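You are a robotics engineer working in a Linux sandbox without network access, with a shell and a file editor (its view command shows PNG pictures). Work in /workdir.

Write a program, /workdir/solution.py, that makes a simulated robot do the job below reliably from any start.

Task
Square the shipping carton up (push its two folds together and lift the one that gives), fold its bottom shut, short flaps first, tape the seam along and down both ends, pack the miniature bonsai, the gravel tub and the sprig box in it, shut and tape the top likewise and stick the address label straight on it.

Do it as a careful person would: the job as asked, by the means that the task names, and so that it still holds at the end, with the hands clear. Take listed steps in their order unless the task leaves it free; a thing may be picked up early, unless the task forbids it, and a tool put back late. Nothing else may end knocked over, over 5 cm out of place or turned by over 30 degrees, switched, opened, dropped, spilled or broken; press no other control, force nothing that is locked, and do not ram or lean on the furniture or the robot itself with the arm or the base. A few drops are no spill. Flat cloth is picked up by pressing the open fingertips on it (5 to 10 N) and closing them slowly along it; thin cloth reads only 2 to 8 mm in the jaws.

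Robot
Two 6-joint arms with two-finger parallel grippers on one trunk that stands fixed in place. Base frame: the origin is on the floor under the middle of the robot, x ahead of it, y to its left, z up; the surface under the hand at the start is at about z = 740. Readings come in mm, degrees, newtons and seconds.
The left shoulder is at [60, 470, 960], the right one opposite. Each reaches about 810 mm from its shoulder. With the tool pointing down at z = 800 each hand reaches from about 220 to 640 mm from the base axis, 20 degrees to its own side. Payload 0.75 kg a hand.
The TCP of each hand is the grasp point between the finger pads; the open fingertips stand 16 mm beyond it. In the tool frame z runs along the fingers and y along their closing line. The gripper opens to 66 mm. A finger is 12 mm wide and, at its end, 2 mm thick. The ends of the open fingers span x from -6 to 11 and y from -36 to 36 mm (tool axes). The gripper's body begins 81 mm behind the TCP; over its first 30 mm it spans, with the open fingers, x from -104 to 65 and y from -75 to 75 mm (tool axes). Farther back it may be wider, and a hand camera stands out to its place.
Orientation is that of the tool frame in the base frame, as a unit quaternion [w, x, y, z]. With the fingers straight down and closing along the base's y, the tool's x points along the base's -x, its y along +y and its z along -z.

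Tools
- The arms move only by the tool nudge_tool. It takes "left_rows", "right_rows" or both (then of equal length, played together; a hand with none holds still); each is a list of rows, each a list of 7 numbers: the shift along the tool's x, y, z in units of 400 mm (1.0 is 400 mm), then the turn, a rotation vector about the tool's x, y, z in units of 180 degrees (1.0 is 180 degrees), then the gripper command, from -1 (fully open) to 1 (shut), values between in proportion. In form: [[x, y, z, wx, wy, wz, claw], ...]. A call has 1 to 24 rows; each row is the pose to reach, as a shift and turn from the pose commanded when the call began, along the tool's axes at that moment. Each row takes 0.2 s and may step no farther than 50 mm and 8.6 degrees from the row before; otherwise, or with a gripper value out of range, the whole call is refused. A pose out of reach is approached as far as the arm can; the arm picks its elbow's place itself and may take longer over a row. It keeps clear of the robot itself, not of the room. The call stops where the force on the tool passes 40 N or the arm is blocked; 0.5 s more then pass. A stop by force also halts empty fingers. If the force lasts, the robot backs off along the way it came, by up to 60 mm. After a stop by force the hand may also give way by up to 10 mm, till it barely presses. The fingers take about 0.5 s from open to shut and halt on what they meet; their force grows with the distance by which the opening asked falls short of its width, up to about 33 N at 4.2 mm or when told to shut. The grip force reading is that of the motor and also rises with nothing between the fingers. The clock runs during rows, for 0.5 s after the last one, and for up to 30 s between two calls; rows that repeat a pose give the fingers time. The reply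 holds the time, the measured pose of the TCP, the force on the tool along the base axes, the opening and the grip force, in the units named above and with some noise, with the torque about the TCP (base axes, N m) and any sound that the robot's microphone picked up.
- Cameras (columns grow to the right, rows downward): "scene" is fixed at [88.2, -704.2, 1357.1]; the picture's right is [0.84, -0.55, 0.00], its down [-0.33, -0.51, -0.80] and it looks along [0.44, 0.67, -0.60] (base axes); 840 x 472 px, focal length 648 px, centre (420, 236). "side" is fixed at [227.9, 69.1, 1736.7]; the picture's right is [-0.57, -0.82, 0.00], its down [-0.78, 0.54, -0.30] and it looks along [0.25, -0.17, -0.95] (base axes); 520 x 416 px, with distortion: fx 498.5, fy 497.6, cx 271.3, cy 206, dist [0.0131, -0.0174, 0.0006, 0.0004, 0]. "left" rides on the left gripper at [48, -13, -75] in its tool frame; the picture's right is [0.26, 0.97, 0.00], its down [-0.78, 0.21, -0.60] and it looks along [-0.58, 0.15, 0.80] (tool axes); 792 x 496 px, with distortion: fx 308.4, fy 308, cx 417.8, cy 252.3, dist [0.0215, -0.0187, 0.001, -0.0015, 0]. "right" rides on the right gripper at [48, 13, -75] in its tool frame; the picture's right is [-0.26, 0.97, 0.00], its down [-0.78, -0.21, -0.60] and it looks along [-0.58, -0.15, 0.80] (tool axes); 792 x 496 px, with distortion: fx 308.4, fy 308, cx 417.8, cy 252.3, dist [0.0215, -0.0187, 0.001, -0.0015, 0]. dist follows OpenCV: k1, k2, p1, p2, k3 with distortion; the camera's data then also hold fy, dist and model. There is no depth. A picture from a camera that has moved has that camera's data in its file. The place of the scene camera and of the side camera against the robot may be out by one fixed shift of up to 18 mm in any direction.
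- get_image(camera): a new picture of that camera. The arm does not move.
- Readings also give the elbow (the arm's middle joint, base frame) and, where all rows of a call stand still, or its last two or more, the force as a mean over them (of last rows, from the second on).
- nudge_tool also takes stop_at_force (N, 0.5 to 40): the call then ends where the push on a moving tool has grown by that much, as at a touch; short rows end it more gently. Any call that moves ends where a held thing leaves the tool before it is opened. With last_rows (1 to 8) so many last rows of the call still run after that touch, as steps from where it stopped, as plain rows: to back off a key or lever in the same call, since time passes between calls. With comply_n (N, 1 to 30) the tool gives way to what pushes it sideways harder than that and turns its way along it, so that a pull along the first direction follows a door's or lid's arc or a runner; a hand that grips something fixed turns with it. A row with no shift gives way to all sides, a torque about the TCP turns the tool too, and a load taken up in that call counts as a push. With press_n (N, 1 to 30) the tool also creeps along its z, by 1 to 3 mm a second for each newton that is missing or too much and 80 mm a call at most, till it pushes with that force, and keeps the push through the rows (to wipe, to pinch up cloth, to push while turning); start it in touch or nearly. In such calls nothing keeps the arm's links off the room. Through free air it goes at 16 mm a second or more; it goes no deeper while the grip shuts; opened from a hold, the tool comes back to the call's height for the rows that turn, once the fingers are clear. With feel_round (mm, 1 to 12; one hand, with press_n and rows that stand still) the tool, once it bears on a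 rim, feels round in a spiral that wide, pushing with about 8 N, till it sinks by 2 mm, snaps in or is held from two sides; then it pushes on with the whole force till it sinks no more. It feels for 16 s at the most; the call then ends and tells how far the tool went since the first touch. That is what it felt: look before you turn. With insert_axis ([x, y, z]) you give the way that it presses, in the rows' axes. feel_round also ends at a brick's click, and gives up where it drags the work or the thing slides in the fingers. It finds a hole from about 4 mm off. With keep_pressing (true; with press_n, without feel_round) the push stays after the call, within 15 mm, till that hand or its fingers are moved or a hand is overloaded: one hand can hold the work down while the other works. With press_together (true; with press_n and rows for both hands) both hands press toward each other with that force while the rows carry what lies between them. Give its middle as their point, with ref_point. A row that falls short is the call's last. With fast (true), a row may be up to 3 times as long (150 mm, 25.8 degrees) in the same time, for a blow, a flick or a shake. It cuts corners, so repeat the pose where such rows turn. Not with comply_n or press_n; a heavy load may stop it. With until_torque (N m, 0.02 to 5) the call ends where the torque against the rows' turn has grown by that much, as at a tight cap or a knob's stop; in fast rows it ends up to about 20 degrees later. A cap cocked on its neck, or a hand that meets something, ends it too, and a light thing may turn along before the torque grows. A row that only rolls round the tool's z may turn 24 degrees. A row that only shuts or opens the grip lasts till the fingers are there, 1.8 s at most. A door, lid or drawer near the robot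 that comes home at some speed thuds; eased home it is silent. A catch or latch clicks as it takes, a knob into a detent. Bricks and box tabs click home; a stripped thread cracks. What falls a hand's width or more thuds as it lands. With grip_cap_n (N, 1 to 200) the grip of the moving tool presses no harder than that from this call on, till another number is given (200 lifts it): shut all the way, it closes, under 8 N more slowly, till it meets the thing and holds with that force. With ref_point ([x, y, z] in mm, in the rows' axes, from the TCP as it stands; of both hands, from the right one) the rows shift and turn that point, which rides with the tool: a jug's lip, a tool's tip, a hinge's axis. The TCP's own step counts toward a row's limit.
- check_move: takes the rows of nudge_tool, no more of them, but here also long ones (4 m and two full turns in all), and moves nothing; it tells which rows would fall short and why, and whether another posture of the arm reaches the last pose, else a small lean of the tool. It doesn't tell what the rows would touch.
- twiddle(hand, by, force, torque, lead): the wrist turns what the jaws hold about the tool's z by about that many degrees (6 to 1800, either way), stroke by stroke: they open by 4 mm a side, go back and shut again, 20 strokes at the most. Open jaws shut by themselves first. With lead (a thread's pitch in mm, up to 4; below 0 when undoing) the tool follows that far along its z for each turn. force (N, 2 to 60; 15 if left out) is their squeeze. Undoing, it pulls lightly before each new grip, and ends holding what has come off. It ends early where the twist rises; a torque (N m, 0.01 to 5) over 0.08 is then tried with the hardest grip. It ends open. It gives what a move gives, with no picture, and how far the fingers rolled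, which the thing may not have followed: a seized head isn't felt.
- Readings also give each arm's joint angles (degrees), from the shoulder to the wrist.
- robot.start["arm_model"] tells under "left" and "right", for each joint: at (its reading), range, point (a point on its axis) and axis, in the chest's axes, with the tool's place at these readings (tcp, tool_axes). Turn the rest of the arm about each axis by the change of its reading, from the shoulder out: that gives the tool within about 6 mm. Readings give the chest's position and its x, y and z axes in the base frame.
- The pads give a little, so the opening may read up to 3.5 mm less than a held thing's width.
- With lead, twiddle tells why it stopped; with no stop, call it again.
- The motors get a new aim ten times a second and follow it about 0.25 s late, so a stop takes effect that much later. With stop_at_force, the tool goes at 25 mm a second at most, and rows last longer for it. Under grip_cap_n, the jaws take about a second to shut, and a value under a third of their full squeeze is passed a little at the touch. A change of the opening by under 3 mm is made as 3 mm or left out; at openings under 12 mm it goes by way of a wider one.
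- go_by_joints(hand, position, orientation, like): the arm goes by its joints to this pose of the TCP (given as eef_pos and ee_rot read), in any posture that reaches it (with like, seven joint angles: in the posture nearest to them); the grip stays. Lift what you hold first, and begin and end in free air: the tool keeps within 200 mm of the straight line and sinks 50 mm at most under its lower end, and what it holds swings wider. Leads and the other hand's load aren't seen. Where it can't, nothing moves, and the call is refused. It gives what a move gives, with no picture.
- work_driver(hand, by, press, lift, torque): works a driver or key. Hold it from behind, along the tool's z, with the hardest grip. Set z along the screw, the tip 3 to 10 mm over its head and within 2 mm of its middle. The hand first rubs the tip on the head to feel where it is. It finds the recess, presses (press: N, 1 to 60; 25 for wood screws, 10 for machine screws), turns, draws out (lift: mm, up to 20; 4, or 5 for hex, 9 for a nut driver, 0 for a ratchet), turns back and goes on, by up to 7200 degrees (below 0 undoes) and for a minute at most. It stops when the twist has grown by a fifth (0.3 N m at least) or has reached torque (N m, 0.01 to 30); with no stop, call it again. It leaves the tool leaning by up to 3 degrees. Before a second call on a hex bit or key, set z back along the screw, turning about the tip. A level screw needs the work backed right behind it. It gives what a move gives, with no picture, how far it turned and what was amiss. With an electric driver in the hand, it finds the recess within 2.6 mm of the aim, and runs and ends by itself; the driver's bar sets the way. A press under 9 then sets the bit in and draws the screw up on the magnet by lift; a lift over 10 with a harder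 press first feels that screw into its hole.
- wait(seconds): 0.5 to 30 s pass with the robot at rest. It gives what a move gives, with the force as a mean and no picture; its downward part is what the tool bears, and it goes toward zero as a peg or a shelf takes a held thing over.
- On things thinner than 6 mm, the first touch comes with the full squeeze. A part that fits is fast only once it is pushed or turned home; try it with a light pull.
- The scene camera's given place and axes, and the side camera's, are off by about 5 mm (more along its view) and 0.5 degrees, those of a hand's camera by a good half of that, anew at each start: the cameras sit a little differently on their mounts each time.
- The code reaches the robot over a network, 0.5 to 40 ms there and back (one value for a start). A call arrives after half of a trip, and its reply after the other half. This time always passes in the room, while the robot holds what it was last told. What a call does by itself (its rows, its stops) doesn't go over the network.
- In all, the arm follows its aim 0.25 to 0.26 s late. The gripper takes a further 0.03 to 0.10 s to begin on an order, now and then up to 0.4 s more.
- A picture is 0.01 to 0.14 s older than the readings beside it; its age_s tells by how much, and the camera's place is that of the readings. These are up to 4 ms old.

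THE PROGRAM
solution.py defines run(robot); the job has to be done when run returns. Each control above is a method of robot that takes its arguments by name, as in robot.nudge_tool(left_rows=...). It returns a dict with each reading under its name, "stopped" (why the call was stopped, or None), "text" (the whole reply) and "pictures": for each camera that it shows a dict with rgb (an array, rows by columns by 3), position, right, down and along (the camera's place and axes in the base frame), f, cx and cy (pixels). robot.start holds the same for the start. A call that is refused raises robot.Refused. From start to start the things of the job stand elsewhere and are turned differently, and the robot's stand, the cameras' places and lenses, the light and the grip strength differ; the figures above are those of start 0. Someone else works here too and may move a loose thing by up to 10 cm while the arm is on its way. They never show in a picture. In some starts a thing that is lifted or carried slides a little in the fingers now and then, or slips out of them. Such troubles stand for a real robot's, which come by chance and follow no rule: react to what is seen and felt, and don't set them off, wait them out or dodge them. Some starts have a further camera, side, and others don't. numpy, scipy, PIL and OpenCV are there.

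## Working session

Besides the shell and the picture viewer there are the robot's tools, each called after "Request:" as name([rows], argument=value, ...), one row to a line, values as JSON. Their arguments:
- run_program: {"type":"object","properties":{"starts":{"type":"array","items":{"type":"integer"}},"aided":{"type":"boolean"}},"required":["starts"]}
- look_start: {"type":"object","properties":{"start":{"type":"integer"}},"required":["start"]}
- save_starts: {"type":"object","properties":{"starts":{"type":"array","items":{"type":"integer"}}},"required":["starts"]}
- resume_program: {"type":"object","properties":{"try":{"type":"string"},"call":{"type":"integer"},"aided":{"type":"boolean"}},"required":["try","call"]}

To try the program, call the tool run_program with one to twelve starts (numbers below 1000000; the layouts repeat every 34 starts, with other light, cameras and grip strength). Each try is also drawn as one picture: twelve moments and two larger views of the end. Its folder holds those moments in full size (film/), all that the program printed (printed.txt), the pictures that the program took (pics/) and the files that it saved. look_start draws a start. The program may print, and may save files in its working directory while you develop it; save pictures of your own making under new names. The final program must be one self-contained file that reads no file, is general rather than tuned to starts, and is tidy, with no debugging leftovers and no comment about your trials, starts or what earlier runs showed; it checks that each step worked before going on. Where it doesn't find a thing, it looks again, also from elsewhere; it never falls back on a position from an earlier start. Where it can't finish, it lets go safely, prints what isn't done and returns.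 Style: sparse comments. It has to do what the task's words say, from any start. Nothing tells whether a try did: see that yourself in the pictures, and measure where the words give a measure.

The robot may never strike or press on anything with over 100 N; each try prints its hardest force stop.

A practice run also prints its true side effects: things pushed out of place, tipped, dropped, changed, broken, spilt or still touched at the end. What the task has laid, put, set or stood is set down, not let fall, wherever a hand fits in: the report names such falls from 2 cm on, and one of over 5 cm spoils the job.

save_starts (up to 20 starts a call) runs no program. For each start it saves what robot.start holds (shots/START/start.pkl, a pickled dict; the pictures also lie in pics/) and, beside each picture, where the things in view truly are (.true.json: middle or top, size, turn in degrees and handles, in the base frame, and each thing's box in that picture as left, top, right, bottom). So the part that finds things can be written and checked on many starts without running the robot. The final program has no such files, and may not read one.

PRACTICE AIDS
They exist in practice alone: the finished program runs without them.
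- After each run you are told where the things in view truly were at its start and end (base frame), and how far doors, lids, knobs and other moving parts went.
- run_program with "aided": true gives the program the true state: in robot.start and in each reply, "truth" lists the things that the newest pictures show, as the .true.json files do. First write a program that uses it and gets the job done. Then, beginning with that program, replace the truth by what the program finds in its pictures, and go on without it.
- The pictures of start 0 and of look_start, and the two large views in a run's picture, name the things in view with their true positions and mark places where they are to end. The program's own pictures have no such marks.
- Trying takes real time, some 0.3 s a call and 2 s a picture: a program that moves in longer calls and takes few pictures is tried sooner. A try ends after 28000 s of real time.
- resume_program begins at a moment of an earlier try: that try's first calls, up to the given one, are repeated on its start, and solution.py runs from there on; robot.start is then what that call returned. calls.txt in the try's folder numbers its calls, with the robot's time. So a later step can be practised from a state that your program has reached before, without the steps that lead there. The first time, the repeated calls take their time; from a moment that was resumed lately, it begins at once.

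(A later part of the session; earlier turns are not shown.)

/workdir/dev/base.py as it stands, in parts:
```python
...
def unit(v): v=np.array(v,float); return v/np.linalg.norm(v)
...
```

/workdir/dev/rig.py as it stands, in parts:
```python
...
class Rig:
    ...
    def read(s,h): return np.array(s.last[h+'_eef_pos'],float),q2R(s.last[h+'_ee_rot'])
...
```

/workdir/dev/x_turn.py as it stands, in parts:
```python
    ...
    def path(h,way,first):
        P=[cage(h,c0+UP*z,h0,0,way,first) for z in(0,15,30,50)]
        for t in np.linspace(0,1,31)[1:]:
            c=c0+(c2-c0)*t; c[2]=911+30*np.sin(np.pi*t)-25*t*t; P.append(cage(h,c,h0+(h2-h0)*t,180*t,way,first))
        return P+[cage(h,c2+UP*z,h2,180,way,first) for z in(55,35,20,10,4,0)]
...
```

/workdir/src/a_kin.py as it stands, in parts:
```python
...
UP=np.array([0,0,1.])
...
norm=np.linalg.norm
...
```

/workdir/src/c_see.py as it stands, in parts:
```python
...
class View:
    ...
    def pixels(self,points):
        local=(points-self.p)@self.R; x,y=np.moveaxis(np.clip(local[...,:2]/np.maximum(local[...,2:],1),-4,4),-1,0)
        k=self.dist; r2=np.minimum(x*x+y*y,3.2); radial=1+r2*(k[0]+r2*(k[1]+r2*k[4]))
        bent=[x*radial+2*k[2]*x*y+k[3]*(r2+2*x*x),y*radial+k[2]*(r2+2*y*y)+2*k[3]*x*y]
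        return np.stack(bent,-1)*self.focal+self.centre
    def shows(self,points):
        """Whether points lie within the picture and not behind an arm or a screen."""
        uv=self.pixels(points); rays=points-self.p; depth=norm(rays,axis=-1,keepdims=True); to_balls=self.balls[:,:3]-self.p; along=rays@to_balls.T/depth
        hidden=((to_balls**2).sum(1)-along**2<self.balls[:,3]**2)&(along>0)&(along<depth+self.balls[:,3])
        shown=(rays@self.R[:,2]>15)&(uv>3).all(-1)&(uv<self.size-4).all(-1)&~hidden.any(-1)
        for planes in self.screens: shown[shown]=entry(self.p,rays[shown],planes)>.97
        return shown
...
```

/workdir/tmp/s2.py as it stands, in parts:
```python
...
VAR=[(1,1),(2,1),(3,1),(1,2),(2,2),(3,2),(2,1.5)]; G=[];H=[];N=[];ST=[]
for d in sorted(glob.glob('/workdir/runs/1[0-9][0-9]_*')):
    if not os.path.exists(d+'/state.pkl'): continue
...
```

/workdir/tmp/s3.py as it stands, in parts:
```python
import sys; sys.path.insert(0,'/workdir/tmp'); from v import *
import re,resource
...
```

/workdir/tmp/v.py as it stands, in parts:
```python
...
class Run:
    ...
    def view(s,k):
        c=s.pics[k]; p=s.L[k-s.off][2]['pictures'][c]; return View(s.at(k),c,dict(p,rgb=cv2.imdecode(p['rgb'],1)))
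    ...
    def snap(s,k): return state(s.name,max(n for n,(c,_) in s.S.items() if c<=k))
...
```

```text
truly, parts that move: shipping carton left bottom flap turns from 90 (shut) to 0 (open) degrees: 0 at the start, 0 to 141.1 on the way, 89.7 at the end; shipping carton front bottom flap turns from 90 (shut) to 0 (open) degrees: 0 at the start, -4.4 to 90.3 on the way, 90 at the end; shipping carton left wall turns from 90 (shut) to 0 (open) degrees: 2 at the start, 2 to 133.4 on the way, 89.4 at the end; shipping carton back bottom flap turns from 90 (shut) to 0 (open) degrees: 0 at the start, -5 to 90.3 on the way, 90 at the end; shipping carton left top flap turns from 90 (shut) to 0 (open) degrees: 0 at the start, 0 to 141.1 on the way, 90 at the end; shipping carton back wall turns from 90 (shut) to 0 (open) degrees: 178 at the start, 46.6 to 178 on the way, 90.6 at the end; shipping carton front top flap turns from 90 (shut) to 0 (open) degrees: 0 at the start, -44.2 to 90.3 on the way, 90.2 at the end; shipping carton right bottom flap turns from 90 (shut) to 0 (open) degrees: -0 at the start, -1.8 to 141.2 on the way, 89.7 at the end

start 248: the program ran to its end; ended at 1379 s after 1173 calls; force stops 0; side effects: none; picture: runs/135_start248/film.png
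truly, at the start (base frame, mm): shipping carton middle [461.0, -112.0, 742.0], turned -60.0 degrees; miniature bonsai middle [484.0, 84.0, 783.0], turned 89.0 degrees; shipping carton inside top [418.0, -136.0, 818.0], turned -60.0 degrees; gravel tub middle [493.0, 175.0, 771.0], turned 119.0 degrees; sprig box middle [388.0, 175.0, 757.0], turned -105.0 degrees; address label middle [647.0, 114.0, 815.0], turned -65.0 degrees; shipping carton left bottom flap middle [366.0, -126.0, 748.0], turned to 0.0 degrees (shut 90.0, open 0.0); shipping carton front bottom flap middle [380.0, -158.0, 742.0], turned to 0.0 degrees (shut 90.0, open 0.0); shipping carton left wall middle [444.0, -81.0, 748.0], turned to 2.0 degrees (shut 90.0, open 0.0); shipping carton back bottom flap middle [454.0, -289.0, 751.0], turned to 0.0 degrees (shut 90.0, open 0.0); shipping carton left top flap middle [522.0, -37.0, 748.0], turned to 0.0 degrees (shut 90.0, open 0.0); shipping carton back wall middle [535.0, -242.0, 751.0], turned to 178.0 degrees (shut 90.0, open 0.0); shipping carton right bottom flap middle [474.0, -317.0, 744.0], turned to -0.0 degrees (shut 90.0, open 0.0); shipping carton front top flap middle [543.0, -66.0, 742.0], turned to 0.0 degrees (shut 90.0, open 0.0); shipping carton right wall middle [553.0, -273.0, 744.0], turned to 2.0 degrees (shut 90.0, open 0.0); shipping carton back top flap middle [617.0, -196.0, 751.0], turned to 0.0 degrees (shut 90.0, open 0.0)
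truly, at the end (base frame, mm): shipping carton middle [441.0, -118.0, 797.0], turned -48.0 degrees; miniature bonsai middle [395.0, -179.0, 788.0], turned -86.0 degrees; gravel tub middle [439.0, -227.0, 778.0], turned -92.0 degrees; sprig box middle [344.0, -123.0, 765.0], turned 131.0 degrees; address label middle [366.0, -184.0, 855.0], turned -139.0 degrees; shipping carton right top flap middle [433.0, -225.0, 849.0], turned to 90.0 degrees (shut 90.0, open 0.0); shipping carton back top flap middle [356.0, -196.0, 853.0], turned to 90.3 degrees (shut 90.0, open 0.0); shipping carton back wall middle [327.0, -221.0, 797.0], turned to 90.7 degrees (shut 90.0, open 0.0); shipping carton right wall middle [458.0, -253.0, 797.0], turned to 89.3 degrees (shut 90.0, open 0.0); shipping carton front top flap middle [413.0, -143.0, 853.0], turned to 90.3 degrees (shut 90.0, open 0.0); red tape gun middle [545.0, -497.0, 769.0], turned 6.0 degrees; shipping carton left top flap middle [336.0, -114.0, 849.0], turned to 90.0 degrees (shut 90.0, open 0.0); shipping carton back bottom flap middle [356.0, -196.0, 742.0], turned to 90.0 degrees (shut 90.0, open 0.0); shipping carton front bottom flap middle [413.0, -143.0, 742.0], turned to 90.0 degrees (shut 90.0, open 0.0); shipping carton left wall middle [310.0, -86.0, 797.0], turned to 89.3 degrees (shut 90.0, open 0.0); shipping carton left bottom flap middle [336.0, -114.0, 745.0], turned to 89.7 degrees (shut 90.0, open 0.0)
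truly, parts that move: shipping carton left bottom flap turns from 90 (shut) to 0 (open) degrees: 0 at the start, 0 to 141 on the way, 89.7 at the end; shipping carton front bottom flap turns from 90 (shut) to 0 (open) degrees: 0 at the start, -4.8 to 90.3 on the way, 90 at the end; shipping carton left wall turns from 90 (shut) to 0 (open) degrees: 2 at the start, 2 to 133 on the way, 89.3 at the end; shipping carton back bottom flap turns from 90 (shut) to 0 (open) degrees: 0 at the start, -6.3 to 90.3 on the way, 90 at the end; shipping carton left top flap turns from 90 (shut) to 0 (open) degrees: 0 at the start, 0 to 141.5 on the way, 90 at the end; shipping carton back wall turns from 90 (shut) to 0 (open) degrees: 178 at the start, 47 to 178 on the way, 90.7 at the end; shipping carton right bottom flap turns from 90 (shut) to 0 (open) degrees: -0 at the start, -1.6 to 141.3 on the way, 89.7 at the end; shipping carton front top flap turns from 90 (shut) to 0 (open) degrees: 0 at the start, -45.5 to 90.3 on the way, 90.3 at the end

start 249: the program ran to its end; ended at 1308 s after 1096 calls; force stops 0; side effects: none; picture: runs/135_start249/film.png
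truly, at the start (base frame, mm): shipping carton middle [500.0, -5.0, 742.0], turned -90.0 degrees; miniature bonsai middle [369.0, 172.0, 783.0], turned -42.0 degrees; shipping carton inside top [450.0, -5.0, 818.0], turned -90.0 degrees; gravel tub middle [516.0, 314.0, 771.0], turned -155.0 degrees; sprig box middle [372.0, 273.0, 757.0], turned 162.0 degrees; address label middle [605.0, 270.0, 815.0], turned -90.0 degrees; label feeder middle [631.0, 270.0, 777.0], turned -90.0 degrees; shipping carton back bottom flap middle [406.0, -155.0, 751.0], turned to 0.0 degrees (shut 90.0, open 0.0); shipping carton front bottom flap middle [406.0, -5.0, 742.0], turned to 0.0 degrees (shut 90.0, open 0.0); shipping carton left bottom flap middle [410.0, 30.0, 748.0], turned to 0.0 degrees (shut 90.0, open 0.0); shipping carton right bottom flap middle [410.0, -190.0, 744.0], turned to -0.0 degrees (shut 90.0, open 0.0); shipping carton back wall middle [500.0, -155.0, 751.0], turned to 178.0 degrees (shut 90.0, open 0.0); shipping carton left wall middle [500.0, 30.0, 748.0], turned to 2.0 degrees (shut 90.0, open 0.0); shipping carton right wall middle [500.0, -190.0, 744.0], turned to 2.0 degrees (shut 90.0, open 0.0); shipping carton left top flap middle [590.0, 30.0, 748.0], turned to 0.0 degrees (shut 90.0, open 0.0); shipping carton back top flap middle [594.0, -155.0, 751.0], turned to 0.0 degrees (shut 90.0, open 0.0)
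truly, at the end (base frame, mm): miniature bonsai middle [391.0, -179.0, 788.0], turned 126.0 degrees; gravel tub middle [431.0, -227.0, 778.0], turned -166.0 degrees; sprig box middle [334.0, -122.0, 765.0], turned 130.0 degrees; address label middle [360.0, -181.0, 855.0], turned -139.0 degrees; shipping carton right top flap middle [426.0, -225.0, 849.0], turned to 90.0 degrees (shut 90.0, open 0.0); shipping carton back top flap middle [349.0, -195.0, 853.0], turned to 90.3 degrees (shut 90.0, open 0.0); shipping carton back wall middle [320.0, -220.0, 797.0], turned to 90.6 degrees (shut 90.0, open 0.0); shipping carton right wall middle [451.0, -253.0, 797.0], turned to 89.4 degrees (shut 90.0, open 0.0); shipping carton front top flap middle [406.0, -143.0, 853.0], turned to 90.2 degrees (shut 90.0, open 0.0); red tape gun middle [519.0, -405.0, 769.0], turned 8.0 degrees; shipping carton left top flap middle [329.0, -113.0, 849.0], turned to 90.0 degrees (shut 90.0, open 0.0); shipping carton back bottom flap middle [349.0, -195.0, 742.0], turned to 90.0 degrees (shut 90.0, open 0.0); shipping carton front bottom flap middle [406.0, -143.0, 742.0], turned to 90.0 degrees (shut 90.0, open 0.0); shipping carton left wall middle [303.0, -85.0, 797.0], turned to 89.4 degrees (shut 90.0, open 0.0); shipping carton left bottom flap middle [329.0, -113.0, 745.0], turned to 89.7 degrees (shut 90.0, open 0.0); label feeder middle [631.0, 270.0, 777.0], turned -90.0 degrees
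truly, parts that move: shipping carton back bottom flap turns from 90 (shut) to 0 (open) degrees: 0 at the start, -6.8 to 90.3 on the way, 90 at the end; shipping carton front bottom flap turns from 90 (shut) to 0 (open) degrees: 0 at the start, -3.8 to 90.3 on the way, 90 at the end; shipping carton left bottom flap turns from 90 (shut) to 0 (open) degrees: 0 at the start, 0 to 140.8 on the way, 89.7 at the end; shipping carton right bottom flap turns from 90 (shut) to 0 (open) degrees: -0 at the start, -0.1 to 140.9 on the way, 89.7 at the end; shipping carton back wall turns from 90 (shut) to 0 (open) degrees: 178 at the start, 45 to 178 on the way, 90.6 at the end; shipping carton left wall turns from 90 (shut) to 0 (open) degrees: 2 at the start, 2 to 135 on the way, 89.4 at the end; shipping carton right wall turns from 90 (shut) to 0 (open) degrees: 2 at the start, 2 to 135 on the way, 89.4 at the end; shipping carton left top flap turns from 90 (shut) to 0 (open) degrees: 0 at the start, 0 to 141.3 on the way, 90 at the end

start 250: the program ran to its end; ended at 1267 s after 1067 calls; force stops 0; side effects: none; picture: runs/135_start250/film.png
truly, at the start (base frame, mm): shipping carton middle [382.0, -193.0, 742.0], turned -58.0 degrees; miniature bonsai middle [443.0, 36.0, 783.0], turned -106.0 degrees; shipping carton inside top [340.0, -219.0, 818.0], turned -58.0 degrees; gravel tub middle [455.0, 123.0, 771.0], turned -158.0 degrees; sprig box middle [337.0, 117.0, 757.0], turned -10.0 degrees; address label middle [597.0, 153.0, 815.0], turned -120.0 degrees; shipping carton left bottom flap middle [287.0, -211.0, 748.0], turned to 0.0 degrees (shut 90.0, open 0.0); shipping carton front bottom flap middle [302.0, -243.0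, 742.0], turned to 0.0 degrees (shut 90.0, open 0.0); shipping carton left wall middle [364.0, -163.0, 748.0], turned to 2.0 degrees (shut 90.0, open 0.0); shipping carton left top flap middle [440.0, -116.0, 748.0], turned to 0.0 degrees (shut 90.0, open 0.0); shipping carton back bottom flap middle [381.0, -370.0, 751.0], turned to 0.0 degrees (shut 90.0, open 0.0); shipping carton back wall middle [461.0, -321.0, 751.0], turned to 178.0 degrees (shut 90.0, open 0.0); label feeder middle [620.0, 140.0, 777.0], turned -120.0 degrees; shipping carton front top flap middle [462.0, -144.0, 742.0], turned to 0.0 degrees (shut 90.0, open 0.0); shipping carton back top flap middle [541.0, -271.0, 751.0], turned to 0.0 degrees (shut 90.0, open 0.0)
truly, at the end (base frame, mm): shipping carton middle [432.0, -114.0, 797.0], turned -48.0 degrees; miniature bonsai middle [381.0, -174.0, 788.0], turned 77.0 degrees; shipping carton inside top [374.0, -165.0, 748.0], turned -48.0 degrees; gravel tub middle [427.0, -222.0, 778.0], turned -6.0 degrees; sprig box middle [332.0, -119.0, 765.0], turned -49.0 degrees; address label middle [356.0, -180.0, 855.0], turned -139.0 degrees; shipping carton right top flap middle [423.0, -221.0, 849.0], turned to 89.9 degrees (shut 90.0, open 0.0); shipping carton back top flap middle [346.0, -192.0, 853.0], turned to 90.3 degrees (shut 90.0, open 0.0); shipping carton back wall middle [317.0, -217.0, 797.0], turned to 90.6 degrees (shut 90.0, open 0.0); shipping carton right wall middle [449.0, -249.0, 797.0], turned to 89.4 degrees (shut 90.0, open 0.0); red tape gun middle [473.0, -536.0, 769.0], turned 25.0 degrees; shipping carton front top flap middle [403.0, -139.0, 853.0], turned to 90.2 degrees (shut 90.0, open 0.0); shipping carton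 left top flap middle [326.0, -110.0, 849.0], turned to 90.0 degrees (shut 90.0, open 0.0); shipping carton back bottom flap middle [346.0, -192.0, 742.0], turned to 90.0 degrees (shut 90.0, open 0.0); shipping carton front bottom flap middle [403.0, -139.0, 742.0], turned to 90.0 degrees (shut 90.0, open 0.0); shipping carton left wall middle [300.0, -82.0, 797.0], turned to 89.4 degrees (shut 90.0, open 0.0)
truly, parts that move: shipping carton left bottom flap turns from 90 (shut) to 0 (open) degrees: 0 at the start, 0 to 140.9 on the way, 89.7 at the end; shipping carton front bottom flap turns from 90 (shut) to 0 (open) degrees: 0 at the start, -4.3 to 90.3 on the way, 90 at the end; shipping carton left wall turns from 90 (shut) to 0 (open) degrees: 2 at the start, 2 to 135 on the way, 89.4 at the end; shipping carton left top flap turns from 90 (shut) to 0 (open) degrees: 0 at the start, 0 to 140.9 on the way, 90 at the end; shipping carton back bottom flap turns from 90 (shut) to 0 (open) degrees: 0 at the start, -6.1 to 90.3 on the way, 90 at the end; shipping carton back wall turns from 90 (shut) to 0 (open) degrees: 178 at the start, 45 to 178 on the way, 90.6 at the end; shipping carton front top flap turns from 90 (shut) to 0 (open) degrees: 0 at the start, -45 to 90.3 on the way, 90.2 at the end; shipping carton back top flap turns from 90 (shut) to 0 (open) degrees: 0 at the start, -45.5 to 90.3 on the way, 90.3 at the end

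start 251: the program ran to its end; ended at 1322 s after 1140 calls; force stops 0; side effects: none; picture: runs/135_start251/film.png
truly, at the start (base frame, mm): shipping carton middle [502.0, -24.0, 742.0], turned -97.0 degrees; miniature bonsai middle [481.0, 183.0, 783.0], turned -5.0 degrees; shipping carton inside top [453.0, -19.0, 818.0], turned -97.0 degrees; gravel tub middle [566.0, 172.0, 771.0], turned -169.0 degrees; sprig box middle [383.0, 285.0, 757.0], turned 50.0 degrees; address label middle [536.0, 313.0, 815.0], turned -61.0 degrees; shipping carton back bottom flap middle [391.0, -162.0, 751.0], turned to 0.0 degrees (shut 90.0, open 0.0); shipping carton front bottom flap middle [409.0, -13.0, 742.0], turned to 0.0 degrees (shut 90.0, open 0.0); shipping carton left bottom flap middle [417.0, 21.0, 748.0], turned to 0.0 degrees (shut 90.0, open 0.0); shipping carton right bottom flap middle [391.0, -198.0, 744.0], turned to -0.0 degrees (shut 90.0, open 0.0); shipping carton back wall middle [485.0, -173.0, 751.0], turned to 178.0 degrees (shut 90.0, open 0.0); shipping carton left wall middle [506.0, 11.0, 748.0], turned to 2.0 degrees (shut 90.0, open 0.0); shipping carton right wall middle [481.0, -208.0, 744.0], turned to 2.0 degrees (shut 90.0, open 0.0); label feeder middle [559.0, 326.0, 777.0], turned -61.0 degrees; shipping carton back top flap middle [578.0, -184.0, 751.0], turned to 0.0 degrees (shut 90.0, open 0.0); shipping carton front top flap middle [595.0, -35.0, 742.0], turned to 0.0 degrees (shut 90.0, open 0.0)
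truly, at the end (base frame, mm): miniature bonsai middle [396.0, -182.0, 788.0], turned 156.0 degrees; gravel tub middle [439.0, -231.0, 778.0], turned -68.0 degrees; sprig box middle [339.0, -125.0, 765.0], turned -50.0 degrees; address label middle [367.0, -184.0, 855.0], turned -139.0 degrees; shipping carton right top flap middle [433.0, -225.0, 849.0], turned to 90.0 degrees (shut 90.0, open 0.0); shipping carton back top flap middle [355.0, -197.0, 853.0], turned to 90.3 degrees (shut 90.0, open 0.0); shipping carton back wall middle [327.0, -222.0, 797.0], turned to 90.5 degrees (shut 90.0, open 0.0); shipping carton right wall middle [459.0, -253.0, 797.0], turned to 89.5 degrees (shut 90.0, open 0.0); shipping carton front top flap middle [412.0, -144.0, 853.0], turned to 90.2 degrees (shut 90.0, open 0.0); shipping carton left top flap middle [334.0, -116.0, 849.0], turned to 90.0 degrees (shut 90.0, open 0.0); label feeder middle [559.0, 326.0, 777.0], turned -61.0 degrees; shipping carton back bottom flap middle [355.0, -197.0, 742.0], turned to 90.0 degrees (shut 90.0, open 0.0); red tape gun middle [593.0, -398.0, 769.0], turned -1.0 degrees; shipping carton left wall middle [308.0, -87.0, 797.0], turned to 89.5 degrees (shut 90.0, open 0.0); shipping carton front bottom flap middle [412.0, -144.0, 742.0], turned to 90.0 degrees (shut 90.0, open 0.0); shipping carton left bottom flap middle [334.0, -116.0, 745.0], turned to 89.7 degrees (shut 90.0, open 0.0)
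truly, parts that move: shipping carton back bottom flap turns from 90 (shut) to 0 (open) degrees: 0 at the start, -6.9 to 90.3 on the way, 90 at the end; shipping carton front bottom flap turns from 90 (shut) to 0 (open) degrees: 0 at the start, -4.2 to 90.3 on the way, 90 at the end; shipping carton left bottom flap turns from 90 (shut) to 0 (open) degrees: 0 at the start, -0.3 to 140.6 on the way, 89.7 at the end; shipping carton right bottom flap turns from 90 (shut) to 0 (open) degrees: -0 at the start, -3.3 to 141.1 on the way, 89.7 at the end; shipping carton back wall turns from 90 (shut) to 0 (open) degrees: 178 at the start, 45.2 to 178 on the way, 90.5 at the end; shipping carton left wall turns from 90 (shut) to 0 (open) degrees: 2 at the start, 2 to 134.8 on the way, 89.5 at the end; shipping carton right wall turns from 90 (shut) to 0 (open) degrees: 2 at the start, 2 to 134.8 on the way, 89.5 at the end; shipping carton back top flap turns from 90 (shut) to 0 (open) degrees: 0 at the start, -45.4 to 90.3 on the way, 90.3 at the end

start 252: the program ran to its end; ended at 1321 s after 1125 calls; force stops 0; side effects: none; picture: runs/135_start252/film.png
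truly, at the start (base frame, mm): shipping carton middle [476.0, -144.0, 742.0], turned -72.0 degrees; miniature bonsai middle [618.0, -74.0, 783.0], turned 147.0 degrees; shipping carton inside top [429.0, -160.0, 818.0], turned -72.0 degrees; gravel tub middle [438.0, 86.0, 771.0], turned 43.0 degrees; sprig box middle [326.0, 23.0, 757.0], turned -81.0 degrees; address label middle [595.0, 84.0, 815.0], turned -74.0 degrees; shipping carton back bottom flap middle [434.0, -316.0, 751.0], turned to 0.0 degrees (shut 90.0, open 0.0); shipping carton back wall middle [523.0, -286.0, 751.0], turned to 178.0 degrees (shut 90.0, open 0.0); shipping carton front bottom flap middle [387.0, -174.0, 742.0], turned to 0.0 degrees (shut 90.0, open 0.0); shipping carton left bottom flap middle [380.0, -139.0, 748.0], turned to 0.0 degrees (shut 90.0, open 0.0); shipping carton left wall middle [465.0, -111.0, 748.0], turned to 2.0 degrees (shut 90.0, open 0.0); shipping carton back top flap middle [612.0, -257.0, 751.0], turned to 0.0 degrees (shut 90.0, open 0.0); shipping carton front top flap middle [565.0, -114.0, 742.0], turned to 0.0 degrees (shut 90.0, open 0.0); shipping carton left top flap middle [550.0, -82.0, 748.0], turned to 0.0 degrees (shut 90.0, open 0.0); red tape gun middle [483.0, -571.0, 769.0], turned 25.0 degrees; label feeder middle [620.0, 91.0, 777.0], turned -74.0 degrees
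truly, at the end (base frame, mm): shipping carton middle [431.0, -120.0, 797.0], turned -49.0 degrees; miniature bonsai middle [383.0, -182.0, 788.0], turned -24.0 degrees; shipping carton inside top [373.0, -170.0, 748.0], turned -49.0 degrees; gravel tub middle [423.0, -232.0, 778.0], turned -145.0 degrees; sprig box middle [332.0, -126.0, 765.0], turned -49.0 degrees; address label middle [356.0, -183.0, 855.0], turned -139.0 degrees; shipping carton right top flap middle [421.0, -227.0, 849.0], turned to 90.0 degrees (shut 90.0, open 0.0); shipping carton back top flap middle [344.0, -197.0, 853.0], turned to 90.3 degrees (shut 90.0, open 0.0); shipping carton back wall middle [315.0, -222.0, 797.0], turned to 90.5 degrees (shut 90.0, open 0.0); shipping carton right wall middle [446.0, -255.0, 797.0], turned to 89.5 degrees (shut 90.0, open 0.0); shipping carton front top flap middle [402.0, -145.0, 853.0], turned to 90.2 degrees (shut 90.0, open 0.0); red tape gun middle [486.0, -572.0, 769.0], turned 25.0 degrees; shipping carton left top flap middle [325.0, -115.0, 849.0], turned to 90.0 degrees (shut 90.0, open 0.0); shipping carton back bottom flap middle [344.0, -197.0, 742.0], turned to 90.0 degrees (shut 90.0, open 0.0); shipping carton front bottom flap middle [402.0, -145.0, 742.0], turned to 90.0 degrees (shut 90.0, open 0.0); shipping carton left wall middle [300.0, -86.0, 797.0], turned to 89.5 degrees (shut 90.0, open 0.0)
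truly, parts that move: shipping carton back bottom flap turns from 90 (shut) to 0 (open) degrees: 0 at the start, -4.5 to 90.3 on the way, 90 at the end; shipping carton back wall turns from 90 (shut) to 0 (open) degrees: 178 at the start, 45.8 to 178 on the way, 90.5 at the end; shipping carton front bottom flap turns from 90 (shut) to 0 (open) degrees: 0 at the start, -5.2 to 90.3 on the way, 90 at the end; shipping carton left bottom flap turns from 90 (shut) to 0 (open) degrees: 0 at the start, 0 to 141.3 on the way, 89.7 at the end; shipping carton left wall turns from 90 (shut) to 0 (open) degrees: 2 at the start, 2 to 134.2 on the way, 89.5 at the end; shipping carton back top flap turns from 90 (shut) to 0 (open) degrees: 0 at the start, -45.6 to 90.3 on the way, 90.3 at the end; shipping carton front top flap turns from 90 (shut) to 0 (open) degrees: 0 at the start, -46.3 to 90.3 on the way, 90.2 at the end; shipping carton left top flap turns from 90 (shut) to 0 (open) degrees: 0 at the start, 0 to 141.3 on the way, 90 at the end

start 253: the program ran to its end; ended at 1258 s after 1063 calls; force stops 0; side effects: none; picture: runs/135_start253/film.png
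truly, at the start (base frame, mm): shipping carton middle [394.0, -117.0, 742.0], turned -85.0 degrees; miniature bonsai middle [432.0, 63.0, 783.0], turned 2.0 degrees; shipping carton inside top [345.0, -122.0, 818.0], turned -85.0 degrees; gravel tub middle [539.0, 153.0, 771.0], turned -123.0 degrees; sprig box middle [383.0, 191.0, 757.0], turned 101.0 degrees; address label middle [660.0, 99.0, 815.0], turned -98.0 degrees; shipping carton back wall middle [407.0, -267.0, 751.0], turned to 178.0 degrees (shut 90.0, open 0.0); shipping carton back bottom flap middle [314.0, -275.0, 751.0], turned to 0.0 degrees (shut 90.0, open 0.0); shipping carton left wall middle [391.0, -82.0, 748.0], turned to 2.0 degrees (shut 90.0, open 0.0); shipping carton front bottom flap middle [301.0, -126.0, 742.0], turned to 0.0 degrees (shut 90.0, open 0.0); shipping carton left bottom flap middle [301.0, -90.0, 748.0], turned to 0.0 degrees (shut 90.0, open 0.0); shipping carton back top flap middle [501.0, -258.0, 751.0], turned to 0.0 degrees (shut 90.0, open 0.0); shipping carton front top flap middle [488.0, -109.0, 742.0], turned to 0.0 degrees (shut 90.0, open 0.0); shipping carton left top flap middle [481.0, -74.0, 748.0], turned to 0.0 degrees (shut 90.0, open 0.0); label feeder middle [686.0, 95.0, 777.0], turned -98.0 degrees; red tape gun middle [505.0, -500.0, 769.0], turned -4.0 degrees
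truly, at the end (base frame, mm): shipping carton middle [435.0, -112.0, 797.0], turned -48.0 degrees; miniature bonsai middle [387.0, -173.0, 788.0], turned 176.0 degrees; shipping carton inside top [378.0, -163.0, 748.0], turned -48.0 degrees; gravel tub middle [431.0, -220.0, 778.0], turned -38.0 degrees; sprig box middle [338.0, -121.0, 765.0], turned 129.0 degrees; address label middle [360.0, -176.0, 855.0], turned -138.0 degrees; shipping carton right top flap middle [427.0, -219.0, 849.0], turned to 90.0 degrees (shut 90.0, open 0.0); shipping carton back top flap middle [350.0, -190.0, 853.0], turned to 90.3 degrees (shut 90.0, open 0.0); shipping carton back wall middle [322.0, -216.0, 797.0], turned to 90.6 degrees (shut 90.0, open 0.0); shipping carton right wall middle [453.0, -248.0, 797.0], turned to 89.4 degrees (shut 90.0, open 0.0); shipping carton front top flap middle [407.0, -138.0, 853.0], turned to 90.2 degrees (shut 90.0, open 0.0); red tape gun middle [508.0, -502.0, 769.0], turned -4.0 degrees; shipping carton left top flap middle [330.0, -109.0, 849.0], turned to 90.0 degrees (shut 90.0, open 0.0); shipping carton back bottom flap middle [350.0, -190.0, 742.0], turned to 90.0 degrees (shut 90.0, open 0.0); shipping carton front bottom flap middle [407.0, -138.0, 742.0], turned to 90.0 degrees (shut 90.0, open 0.0); shipping carton left wall middle [304.0, -81.0, 797.0], turned to 89.4 degrees (shut 90.0, open 0.0)
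truly, parts that move: shipping carton back wall turns from 90 (shut) to 0 (open) degrees: 178 at the start, 45.7 to 178 on the way, 90.6 at the end; shipping carton back bottom flap turns from 90 (shut) to 0 (open) degrees: 0 at the start, -4.6 to 90.3 on the way, 90 at the end; shipping carton left wall turns from 90 (shut) to 0 (open) degrees: 2 at the start, 2 to 134.3 on the way, 89.4 at the end; shipping carton front bottom flap turns from 90 (shut) to 0 (open) degrees: 0 at the start, -4.7 to 90.3 on the way, 90 at the end; shipping carton left bottom flap turns from 90 (shut) to 0 (open) degrees: 0 at the start, 0 to 141 on the way, 89.7 at the end; shipping carton back top flap turns from 90 (shut) to 0 (open) degrees: 0 at the start, -45.1 to 90.3 on the way, 90.3 at the end; shipping carton front top flap turns from 90 (shut) to 0 (open) degrees: 0 at the start, -44.9 to 90.3 on the way, 90.2 at the end; shipping carton left top flap turns from 90 (shut) to 0 (open) degrees: 0 at the start, 0 to 141.1 on the way, 90 at the end

start 254: the program ran to its end; ended at 1213 s after 1044 calls; force stops 0; side effects: none; picture: runs/135_start254/film.png
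truly, at the start (base frame, mm): miniature bonsai middle [435.0, 8.0, 783.0], turned -175.0 degrees; shipping carton inside top [433.0, -192.0, 818.0], turned -93.0 degrees; gravel tub middle [527.0, 232.0, 771.0], turned -67.0 degrees; sprig box middle [350.0, 42.0, 757.0], turned 79.0 degrees; address label middle [572.0, 60.0, 815.0], turned -103.0 degrees; shipping carton left bottom flap middle [395.0, -155.0, 748.0], turned to 0.0 degrees (shut 90.0, open 0.0); shipping carton front bottom flap middle [389.0, -190.0, 742.0], turned to 0.0 degrees (shut 90.0, open 0.0); shipping carton back bottom flap middle [382.0, -340.0, 751.0], turned to 0.0 degrees (shut 90.0, open 0.0); shipping carton left wall middle [485.0, -160.0, 748.0], turned to 2.0 degrees (shut 90.0, open 0.0); shipping carton right bottom flap middle [385.0, -375.0, 744.0], turned to -0.0 degrees (shut 90.0, open 0.0); shipping carton back wall middle [476.0, -344.0, 751.0], turned to 178.0 degrees (shut 90.0, open 0.0); shipping carton right wall middle [474.0, -380.0, 744.0], turned to 2.0 degrees (shut 90.0, open 0.0)
truly, at the end (base frame, mm): miniature bonsai middle [389.0, -174.0, 786.0], turned 15.0 degrees; shipping carton inside top [381.0, -167.0, 748.0], turned -49.0 degrees; gravel tub middle [434.0, -226.0, 778.0], turned 31.0 degrees; sprig box middle [340.0, -121.0, 765.0], turned 128.0 degrees; address label middle [366.0, -179.0, 855.0], turned -139.0 degrees; shipping carton right top flap middle [429.0, -223.0, 849.0], turned to 90.0 degrees (shut 90.0, open 0.0); shipping carton back top flap middle [352.0, -193.0, 853.0], turned to 90.3 degrees (shut 90.0, open 0.0); shipping carton back wall middle [323.0, -217.0, 797.0], turned to 90.6 degrees (shut 90.0, open 0.0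); shipping carton right wall middle [454.0, -252.0, 797.0], turned to 89.4 degrees (shut 90.0, open 0.0); shipping carton front top flap middle [410.0, -142.0, 853.0], turned to 90.2 degrees (shut 90.0, open 0.0); shipping carton left top flap middle [334.0, -111.0, 849.0], turned to 90.0 degrees (shut 90.0, open 0.0); shipping carton back bottom flap middle [352.0, -193.0, 742.0], turned to 90.0 degrees (shut 90.0, open 0.0); red tape gun middle [579.0, -552.0, 769.0], turned 19.0 degrees; shipping carton front bottom flap middle [410.0, -142.0, 742.0], turned to 90.0 degrees (shut 90.0, open 0.0); shipping carton left wall middle [309.0, -82.0, 797.0], turned to 89.4 degrees (shut 90.0, open 0.0); shipping carton left bottom flap middle [334.0, -111.0, 745.0], turned to 89.7 degrees (shut 90.0, open 0.0)
truly, parts that move: shipping carton left bottom flap turns from 90 (shut) to 0 (open) degrees: 0 at the start, 0 to 141.2 on the way, 89.7 at the end; shipping carton front bottom flap turns from 90 (shut) to 0 (open) degrees: 0 at the start, -4.8 to 90.3 on the way, 90 at the end; shipping carton back bottom flap turns from 90 (shut) to 0 (open) degrees: 0 at the start, -4.8 to 90.3 on the way, 90 at the end; shipping carton left wall turns from 90 (shut) to 0 (open) degrees: 2 at the start, 2 to 135 on the way, 89.4 at the end; shipping carton right bottom flap turns from 90 (shut) to 0 (open) degrees: -0 at the start, -2.5 to 141.1 on the way, 89.8 at the end; shipping carton back wall turns from 90 (shut) to 0 (open) degrees: 178 at the start, 45 to 178 on the way, 90.6 at the end; shipping carton right wall turns from 90 (shut) to 0 (open) degrees: 2 at the start, 2 to 135 on the way, 89.4 at the end; shipping carton right top flap turns from 90 (shut) to 0 (open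) degrees: -0 at the start, -1.5 to 107.4 on the way, 90 at the end

start 255: the program ran to its end; ended at 1257 s after 1081 calls; force stops 0; side effects: none; picture: runs/135_start255/film.png
truly, at the start (base frame, mm): shipping carton middle [447.0, -139.0, 742.0], turned -84.0 degrees; miniature bonsai middle [419.0, 225.0, 783.0], turned -153.0 degrees; shipping carton inside top [398.0, -144.0, 818.0], turned -84.0 degrees; gravel tub middle [459.0, 75.0, 771.0], turned 81.0 degrees; sprig box middle [343.0, 60.0, 757.0], turned -38.0 degrees; address label middle [575.0, 217.0, 815.0], turned -86.0 degrees; shipping carton left bottom flap middle [354.0, -113.0, 748.0], turned to 0.0 degrees (shut 90.0, open 0.0); shipping carton front bottom flap middle [354.0, -148.0, 742.0], turned to 0.0 degrees (shut 90.0, open 0.0); shipping carton left wall middle [444.0, -104.0, 748.0], turned to 2.0 degrees (shut 90.0, open 0.0); shipping carton back bottom flap middle [369.0, -297.0, 751.0], turned to 0.0 degrees (shut 90.0, open 0.0); shipping carton back wall middle [462.0, -288.0, 751.0], turned to 178.0 degrees (shut 90.0, open 0.0); shipping carton left top flap middle [533.0, -95.0, 748.0], turned to 0.0 degrees (shut 90.0, open 0.0); shipping carton front top flap middle [540.0, -129.0, 742.0], turned to 0.0 degrees (shut 90.0, open 0.0); label feeder middle [601.0, 219.0, 777.0], turned -86.0 degrees; shipping carton back top flap middle [555.0, -279.0, 751.0], turned to 0.0 degrees (shut 90.0, open 0.0)
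truly, at the end (base frame, mm): shipping carton middle [431.0, -129.0, 797.0], turned -50.0 degrees; miniature bonsai middle [381.0, -188.0, 788.0], turned 11.0 degrees; shipping carton inside top [372.0, -178.0, 748.0], turned -50.0 degrees; gravel tub middle [423.0, -236.0, 778.0], turned -175.0 degrees; sprig box middle [331.0, -133.0, 765.0], turned -52.0 degrees; address label middle [350.0, -190.0, 855.0], turned -141.0 degrees; shipping carton right top flap middle [419.0, -236.0, 849.0], turned to 89.9 degrees (shut 90.0, open 0.0); shipping carton back top flap middle [343.0, -204.0, 853.0], turned to 90.2 degrees (shut 90.0, open 0.0); shipping carton back wall middle [313.0, -228.0, 797.0], turned to 90.6 degrees (shut 90.0, open 0.0); shipping carton right wall middle [443.0, -265.0, 797.0], turned to 89.4 degrees (shut 90.0, open 0.0); shipping carton front top flap middle [401.0, -153.0, 853.0], turned to 90.2 degrees (shut 90.0, open 0.0); red tape gun middle [480.0, -540.0, 769.0], turned -9.0 degrees; shipping carton left top flap middle [325.0, -122.0, 849.0], turned to 89.9 degrees (shut 90.0, open 0.0); shipping carton back bottom flap middle [343.0, -204.0, 742.0], turned to 90.0 degrees (shut 90.0, open 0.0); shipping carton front bottom flap middle [401.0, -153.0, 742.0], turned to 90.0 degrees (shut 90.0, open 0.0); shipping carton left wall middle [301.0, -92.0, 797.0], turned to 89.4 degrees (shut 90.0, open 0.0)
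truly, parts that move: shipping carton left bottom flap turns from 90 (shut) to 0 (open) degrees: 0 at the start, 0 to 141.5 on the way, 89.7 at the end; shipping carton front bottom flap turns from 90 (shut) to 0 (open) degrees: 0 at the start, -4.3 to 90.3 on the way, 90 at the end; shipping carton left wall turns from 90 (shut) to 0 (open) degrees: 2 at the start, 2 to 135 on the way, 89.4 at the end; shipping carton back bottom flap turns from 90 (shut) to 0 (open) degrees: 0 at the start, -5.4 to 90.3 on the way, 90 at the end; shipping carton back wall turns from 90 (shut) to 0 (open) degrees: 178 at the start, 45 to 178 on the way, 90.6 at the end; shipping carton left top flap turns from 90 (shut) to 0 (open) degrees: 0 at the start, 0 to 140.8 on the way, 89.9 at the end; shipping carton front top flap turns from 90 (shut) to 0 (open) degrees: 0 at the start, -45.5 to 90.3 on the way, 90.2 at the end; shipping carton back top flap turns from 90 (shut) to 0 (open) degrees: 0 at the start, -44.4 to 90.3 on the way, 90.2 at the end

start 256: the program ran to its end; ended at 1240 s after 1070 calls; force stops 0; side effects: none; picture: runs/135_start256/film.png
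truly, at the start (base frame, mm): shipping carton middle [408.0, -123.0, 742.0], turned -68.0 degrees; miniature bonsai middle [354.0, 69.0, 783.0], turned -130.0 degrees; shipping carton inside top [362.0, -141.0, 818.0], turned -68.0 degrees; gravel tub middle [439.0, 98.0, 771.0], turned 11.0 degrees; sprig box middle [338.0, 218.0, 757.0], turned -15.0 degrees; address label middle [605.0, 147.0, 815.0], turned -89.0 degrees; shipping carton left bottom flap middle [312.0, -124.0, 748.0], turned to 0.0 degrees (shut 90.0, open 0.0); shipping carton front bottom flap middle [321.0, -158.0, 742.0], turned to 0.0 degrees (shut 90.0, open 0.0); shipping carton left wall middle [395.0, -90.0, 748.0], turned to 2.0 degrees (shut 90.0, open 0.0); shipping carton left top flap middle [479.0, -57.0, 748.0], turned to 0.0 degrees (shut 90.0, open 0.0); shipping carton front top flap middle [495.0, -88.0, 742.0], turned to 0.0 degrees (shut 90.0, open 0.0); shipping carton back bottom flap middle [376.0, -297.0, 751.0], turned to 0.0 degrees (shut 90.0, open 0.0); label feeder middle [631.0, 147.0, 777.0], turned -89.0 degrees; shipping carton back wall middle [463.0, -262.0, 751.0], turned to 178.0 degrees (shut 90.0, open 0.0); shipping carton right bottom flap middle [393.0, -328.0, 744.0], turned to -0.0 degrees (shut 90.0, open 0.0); shipping carton right wall middle [477.0, -295.0, 744.0], turned to 2.0 degrees (shut 90.0, open 0.0)
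truly, at the end (base frame, mm): miniature bonsai middle [386.0, -177.0, 788.0], turned 48.0 degrees; shipping carton inside top [377.0, -169.0, 748.0], turned -49.0 degrees; gravel tub middle [430.0, -229.0, 778.0], turned -177.0 degrees; sprig box middle [335.0, -124.0, 765.0], turned 128.0 degrees; address label middle [362.0, -183.0, 855.0], turned -139.0 degrees; shipping carton right top flap middle [425.0, -226.0, 849.0], turned to 89.9 degrees (shut 90.0, open 0.0); shipping carton back top flap middle [348.0, -196.0, 853.0], turned to 90.3 degrees (shut 90.0, open 0.0); shipping carton back wall middle [320.0, -221.0, 797.0], turned to 90.6 degrees (shut 90.0, open 0.0); shipping carton right wall middle [450.0, -255.0, 797.0], turned to 89.4 degrees (shut 90.0, open 0.0); shipping carton front top flap middle [406.0, -144.0, 853.0], turned to 90.2 degrees (shut 90.0, open 0.0); red tape gun middle [509.0, -481.0, 769.0], turned 11.0 degrees; shipping carton left top flap middle [329.0, -114.0, 849.0], turned to 90.0 degrees (shut 90.0, open 0.0); shipping carton back bottom flap middle [348.0, -196.0, 742.0], turned to 90.0 degrees (shut 90.0, open 0.0); shipping carton front bottom flap middle [406.0, -144.0, 742.0], turned to 90.0 degrees (shut 90.0, open 0.0); shipping carton left wall middle [304.0, -86.0, 797.0], turned to 89.4 degrees (shut 90.0, open 0.0); shipping carton left bottom flap middle [329.0, -114.0, 745.0], turned to 89.7 degrees (shut 90.0, open 0.0)
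truly, parts that move: shipping carton left bottom flap turns from 90 (shut) to 0 (open) degrees: 0 at the start, 0 to 140.9 on the way, 89.7 at the end; shipping carton front bottom flap turns from 90 (shut) to 0 (open) degrees: 0 at the start, -2.9 to 90.3 on the way, 90 at the end; shipping carton left wall turns from 90 (shut) to 0 (open) degrees: 2 at the start, 2 to 134.4 on the way, 89.4 at the end; shipping carton left top flap turns from 90 (shut) to 0 (open) degrees: 0 at the start, 0 to 141.1 on the way, 90 at the end; shipping carton front top flap turns from 90 (shut) to 0 (open) degrees: 0 at the start, -45.8 to 90.3 on the way, 90.2 at the end; shipping carton back bottom flap turns from 90 (shut) to 0 (open) degrees: 0 at the start, -6 to 90.3 on the way, 90 at the end; shipping carton back wall turns from 90 (shut) to 0 (open) degrees: 178 at the start, 45.6 to 178 on the way, 90.6 at the end; shipping carton right bottom flap turns from 90 (shut) to 0 (open) degrees: -0 at the start, -0.4 to 141.2 on the way, 89.7 at the end
```

```bash
cd /workdir && cat > tmp/s4.py <<'E'
import sys; sys.path.insert(0,'/workdir/tmp'); from v import *
import glob,os
def face(views,c,side):
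    "rectified picture of an end wall (side=+-1) or of the top (0), from the best view"
    if side: A,Z=np.meshgrid(np.arange(-85,85,.8),np.arange(66,-66,-.8)); P=c.mid+c.d*side*113.5+c.v*A[...,None]*side+UP*Z[...,None]; n=c.d*side
    else: U,V=np.meshgrid(np.arange(-120,120,1.),np.arange(82.5,-82.5,-1.)); P=c.mid+c.d*U[...,None]+c.v*V[...,None]+UP*57; n=UP
    def score(v): m=P.mean((0,1)); return v.shows(P[::8,::8]).mean()**3*max(0,unit(v.p-m)@n)*min(1.,v.focal[0]/norm(v.p-m))
    v=max(views,key=score); return np.uint8(np.clip(v.rgb(v.pixels(P)),0,255))[...,::-1]
rows=[]
for d in sorted(glob.glob('/workdir/runs/'+sys.argv[1]+'*')):
    R=Run(os.path.basename(d)); a,b=R.S[15][0]-8,R.S[17][0]; c=R.snap(R.S[15][0]).carton
    views=[R.view(k) for k in R.pics if a<=k<=b]; late=views[-6:]
    im=np.hstack([face(views,c,-1),face(views[:8],c,0),face(views,c,1)]).copy(); cv2.putText(im,d[-3:],(2,14),0,.5,(255,255,255),1); rows.append(im)
n=(len(rows)+1)//2; rows+=[rows[0]*0]*(2*n-len(rows)); cv2.imwrite('/workdir/tmp/m.png',np.hstack([np.vstack(rows[:n]),np.vstack(rows[n:])]))
E
python3 tmp/s4.py 135
```

```text
(no output)
```

View /workdir/tmp/m.png

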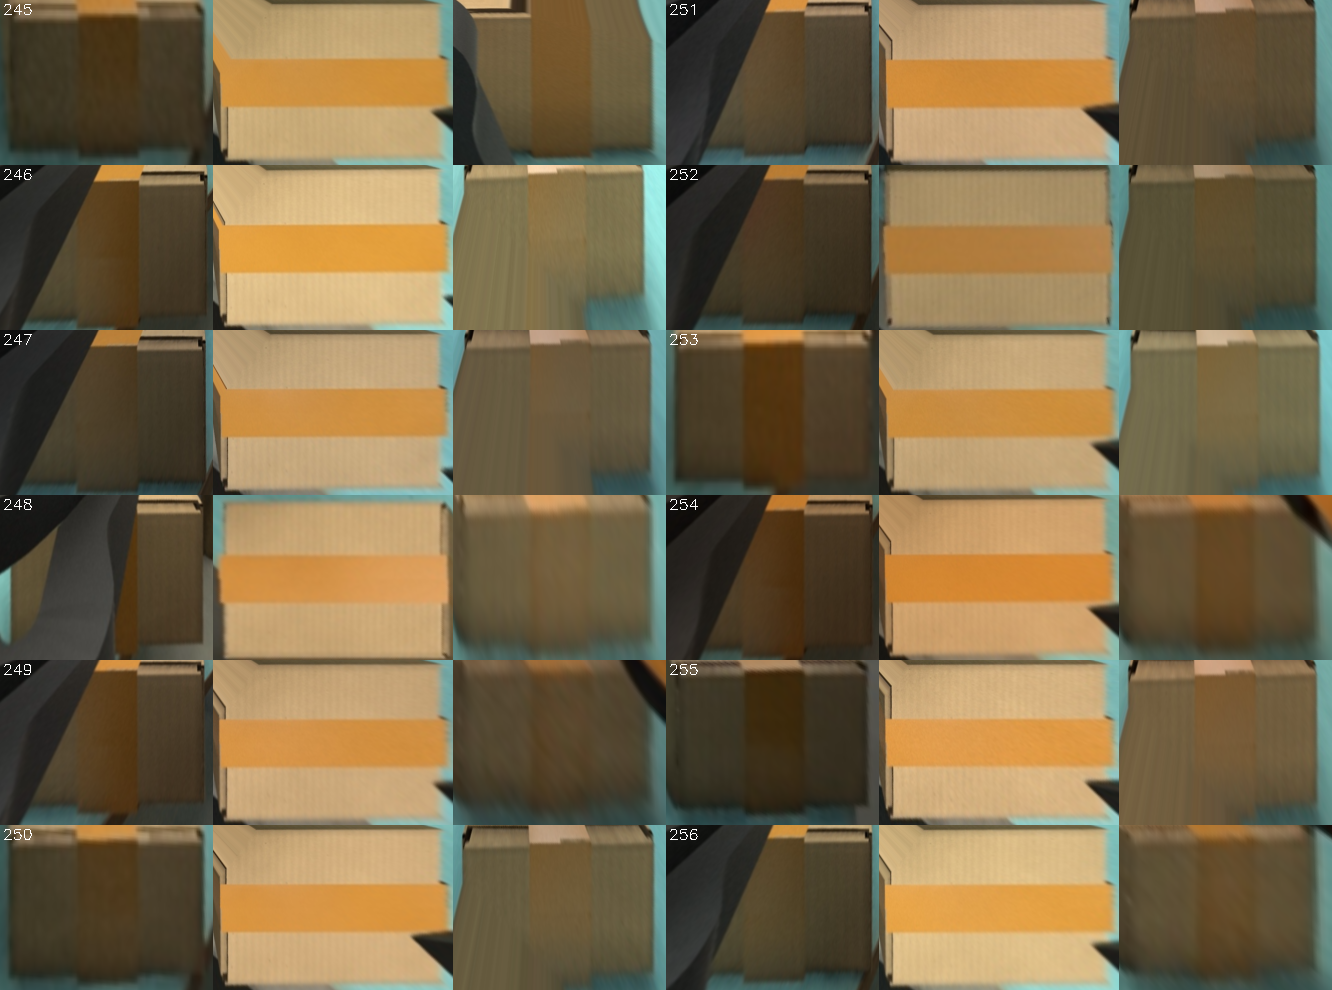

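```bash
cd /workdir && ./bf && cp solution.py bak/final_1040.py && python3 -c "import ast;ast.parse(open('solution.py').read())" && sed -n 1,45p solution.py && grep -n '^ *#' solution.py && grep -nE -i 'trial|earlier run|debug|start [0-9]|truth|pickle|imwrite' solution.py; sed -n '/^def run/,$p' solution.py
```

```text
unused in module BOARD
unused in module FLAP
unused in module TOP
3658 lines 140944 bytes
"""Builds, packs, tapes and labels a shipping carton with two arms. Millimetres, degrees and newtons throughout."""

import re
from contextlib import suppress
from copy import copy
from functools import partial
from itertools import product, takewhile

import cv2
import numpy as np
from scipy.spatial.transform import Rotation

HANDS = ('left', 'right')
SIDE = {'left': -1, 'right': 1}
OTHER = {'left': 'right', 'right': 'left'}
TABLE = 740.0
UP = np.array([0, 0, 1.0])
Q_LOW = np.array([-175, -104, 2, -175, -105, -175.0])
Q_HIGH = np.array([175, 70, 155, 175, 126, 175.0])
STIFFNESS = np.array([72, 160, 136, 100, 60, 20.0])
FLANGE_TO_TOOL = np.array([[0, 0, 1.0], [0, 1, 0], [-1, 0, 0]])
WRIST = 199.6
TIP = 16.0
norm = np.linalg.norm


class Trouble(Exception):
    """A step did not go as planned."""


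# Geometry and kinematics


def sin(deg):
    return np.sin(np.radians(deg))


def cos(deg):
    return np.cos(np.radians(deg))


def rx(deg):
    c, s = cos(deg), sin(deg)
    return np.array([[1, 0, 0], [0, c, -s], [0, s, c]])

31:# Geometry and kinematics
251:# Moving the soft arms
600:# Seeing
1098:# Finding things
1570:# Choosing where and how to work
1724:# Making room
2086:# Folding the flaps
2335:# Squaring the carton up
2665:# Taping
3108:# Turning the carton over
3206:# Packing
3376:# Labelling
3515:# The job
def run(robot):
    rig = Rig(robot)
    for number, (name, step) in enumerate(STEPS):
        for arm in rig.arms.values():
            arm.margin = 0.0
        for attempt in range(ATTEMPTS):
            try:
                if attempt:
                    recover(rig)
                step(rig)
                break
            except Exception as trouble:
                print(f'Trouble in the step "{name}": {trouble}')
        else:
            with suppress(Exception):
                let_go(rig)
            print('Not done:', ', '.join(name for name, _ in STEPS[number:-1]))
            return
    print('The carton is packed, taped and labelled.')
```

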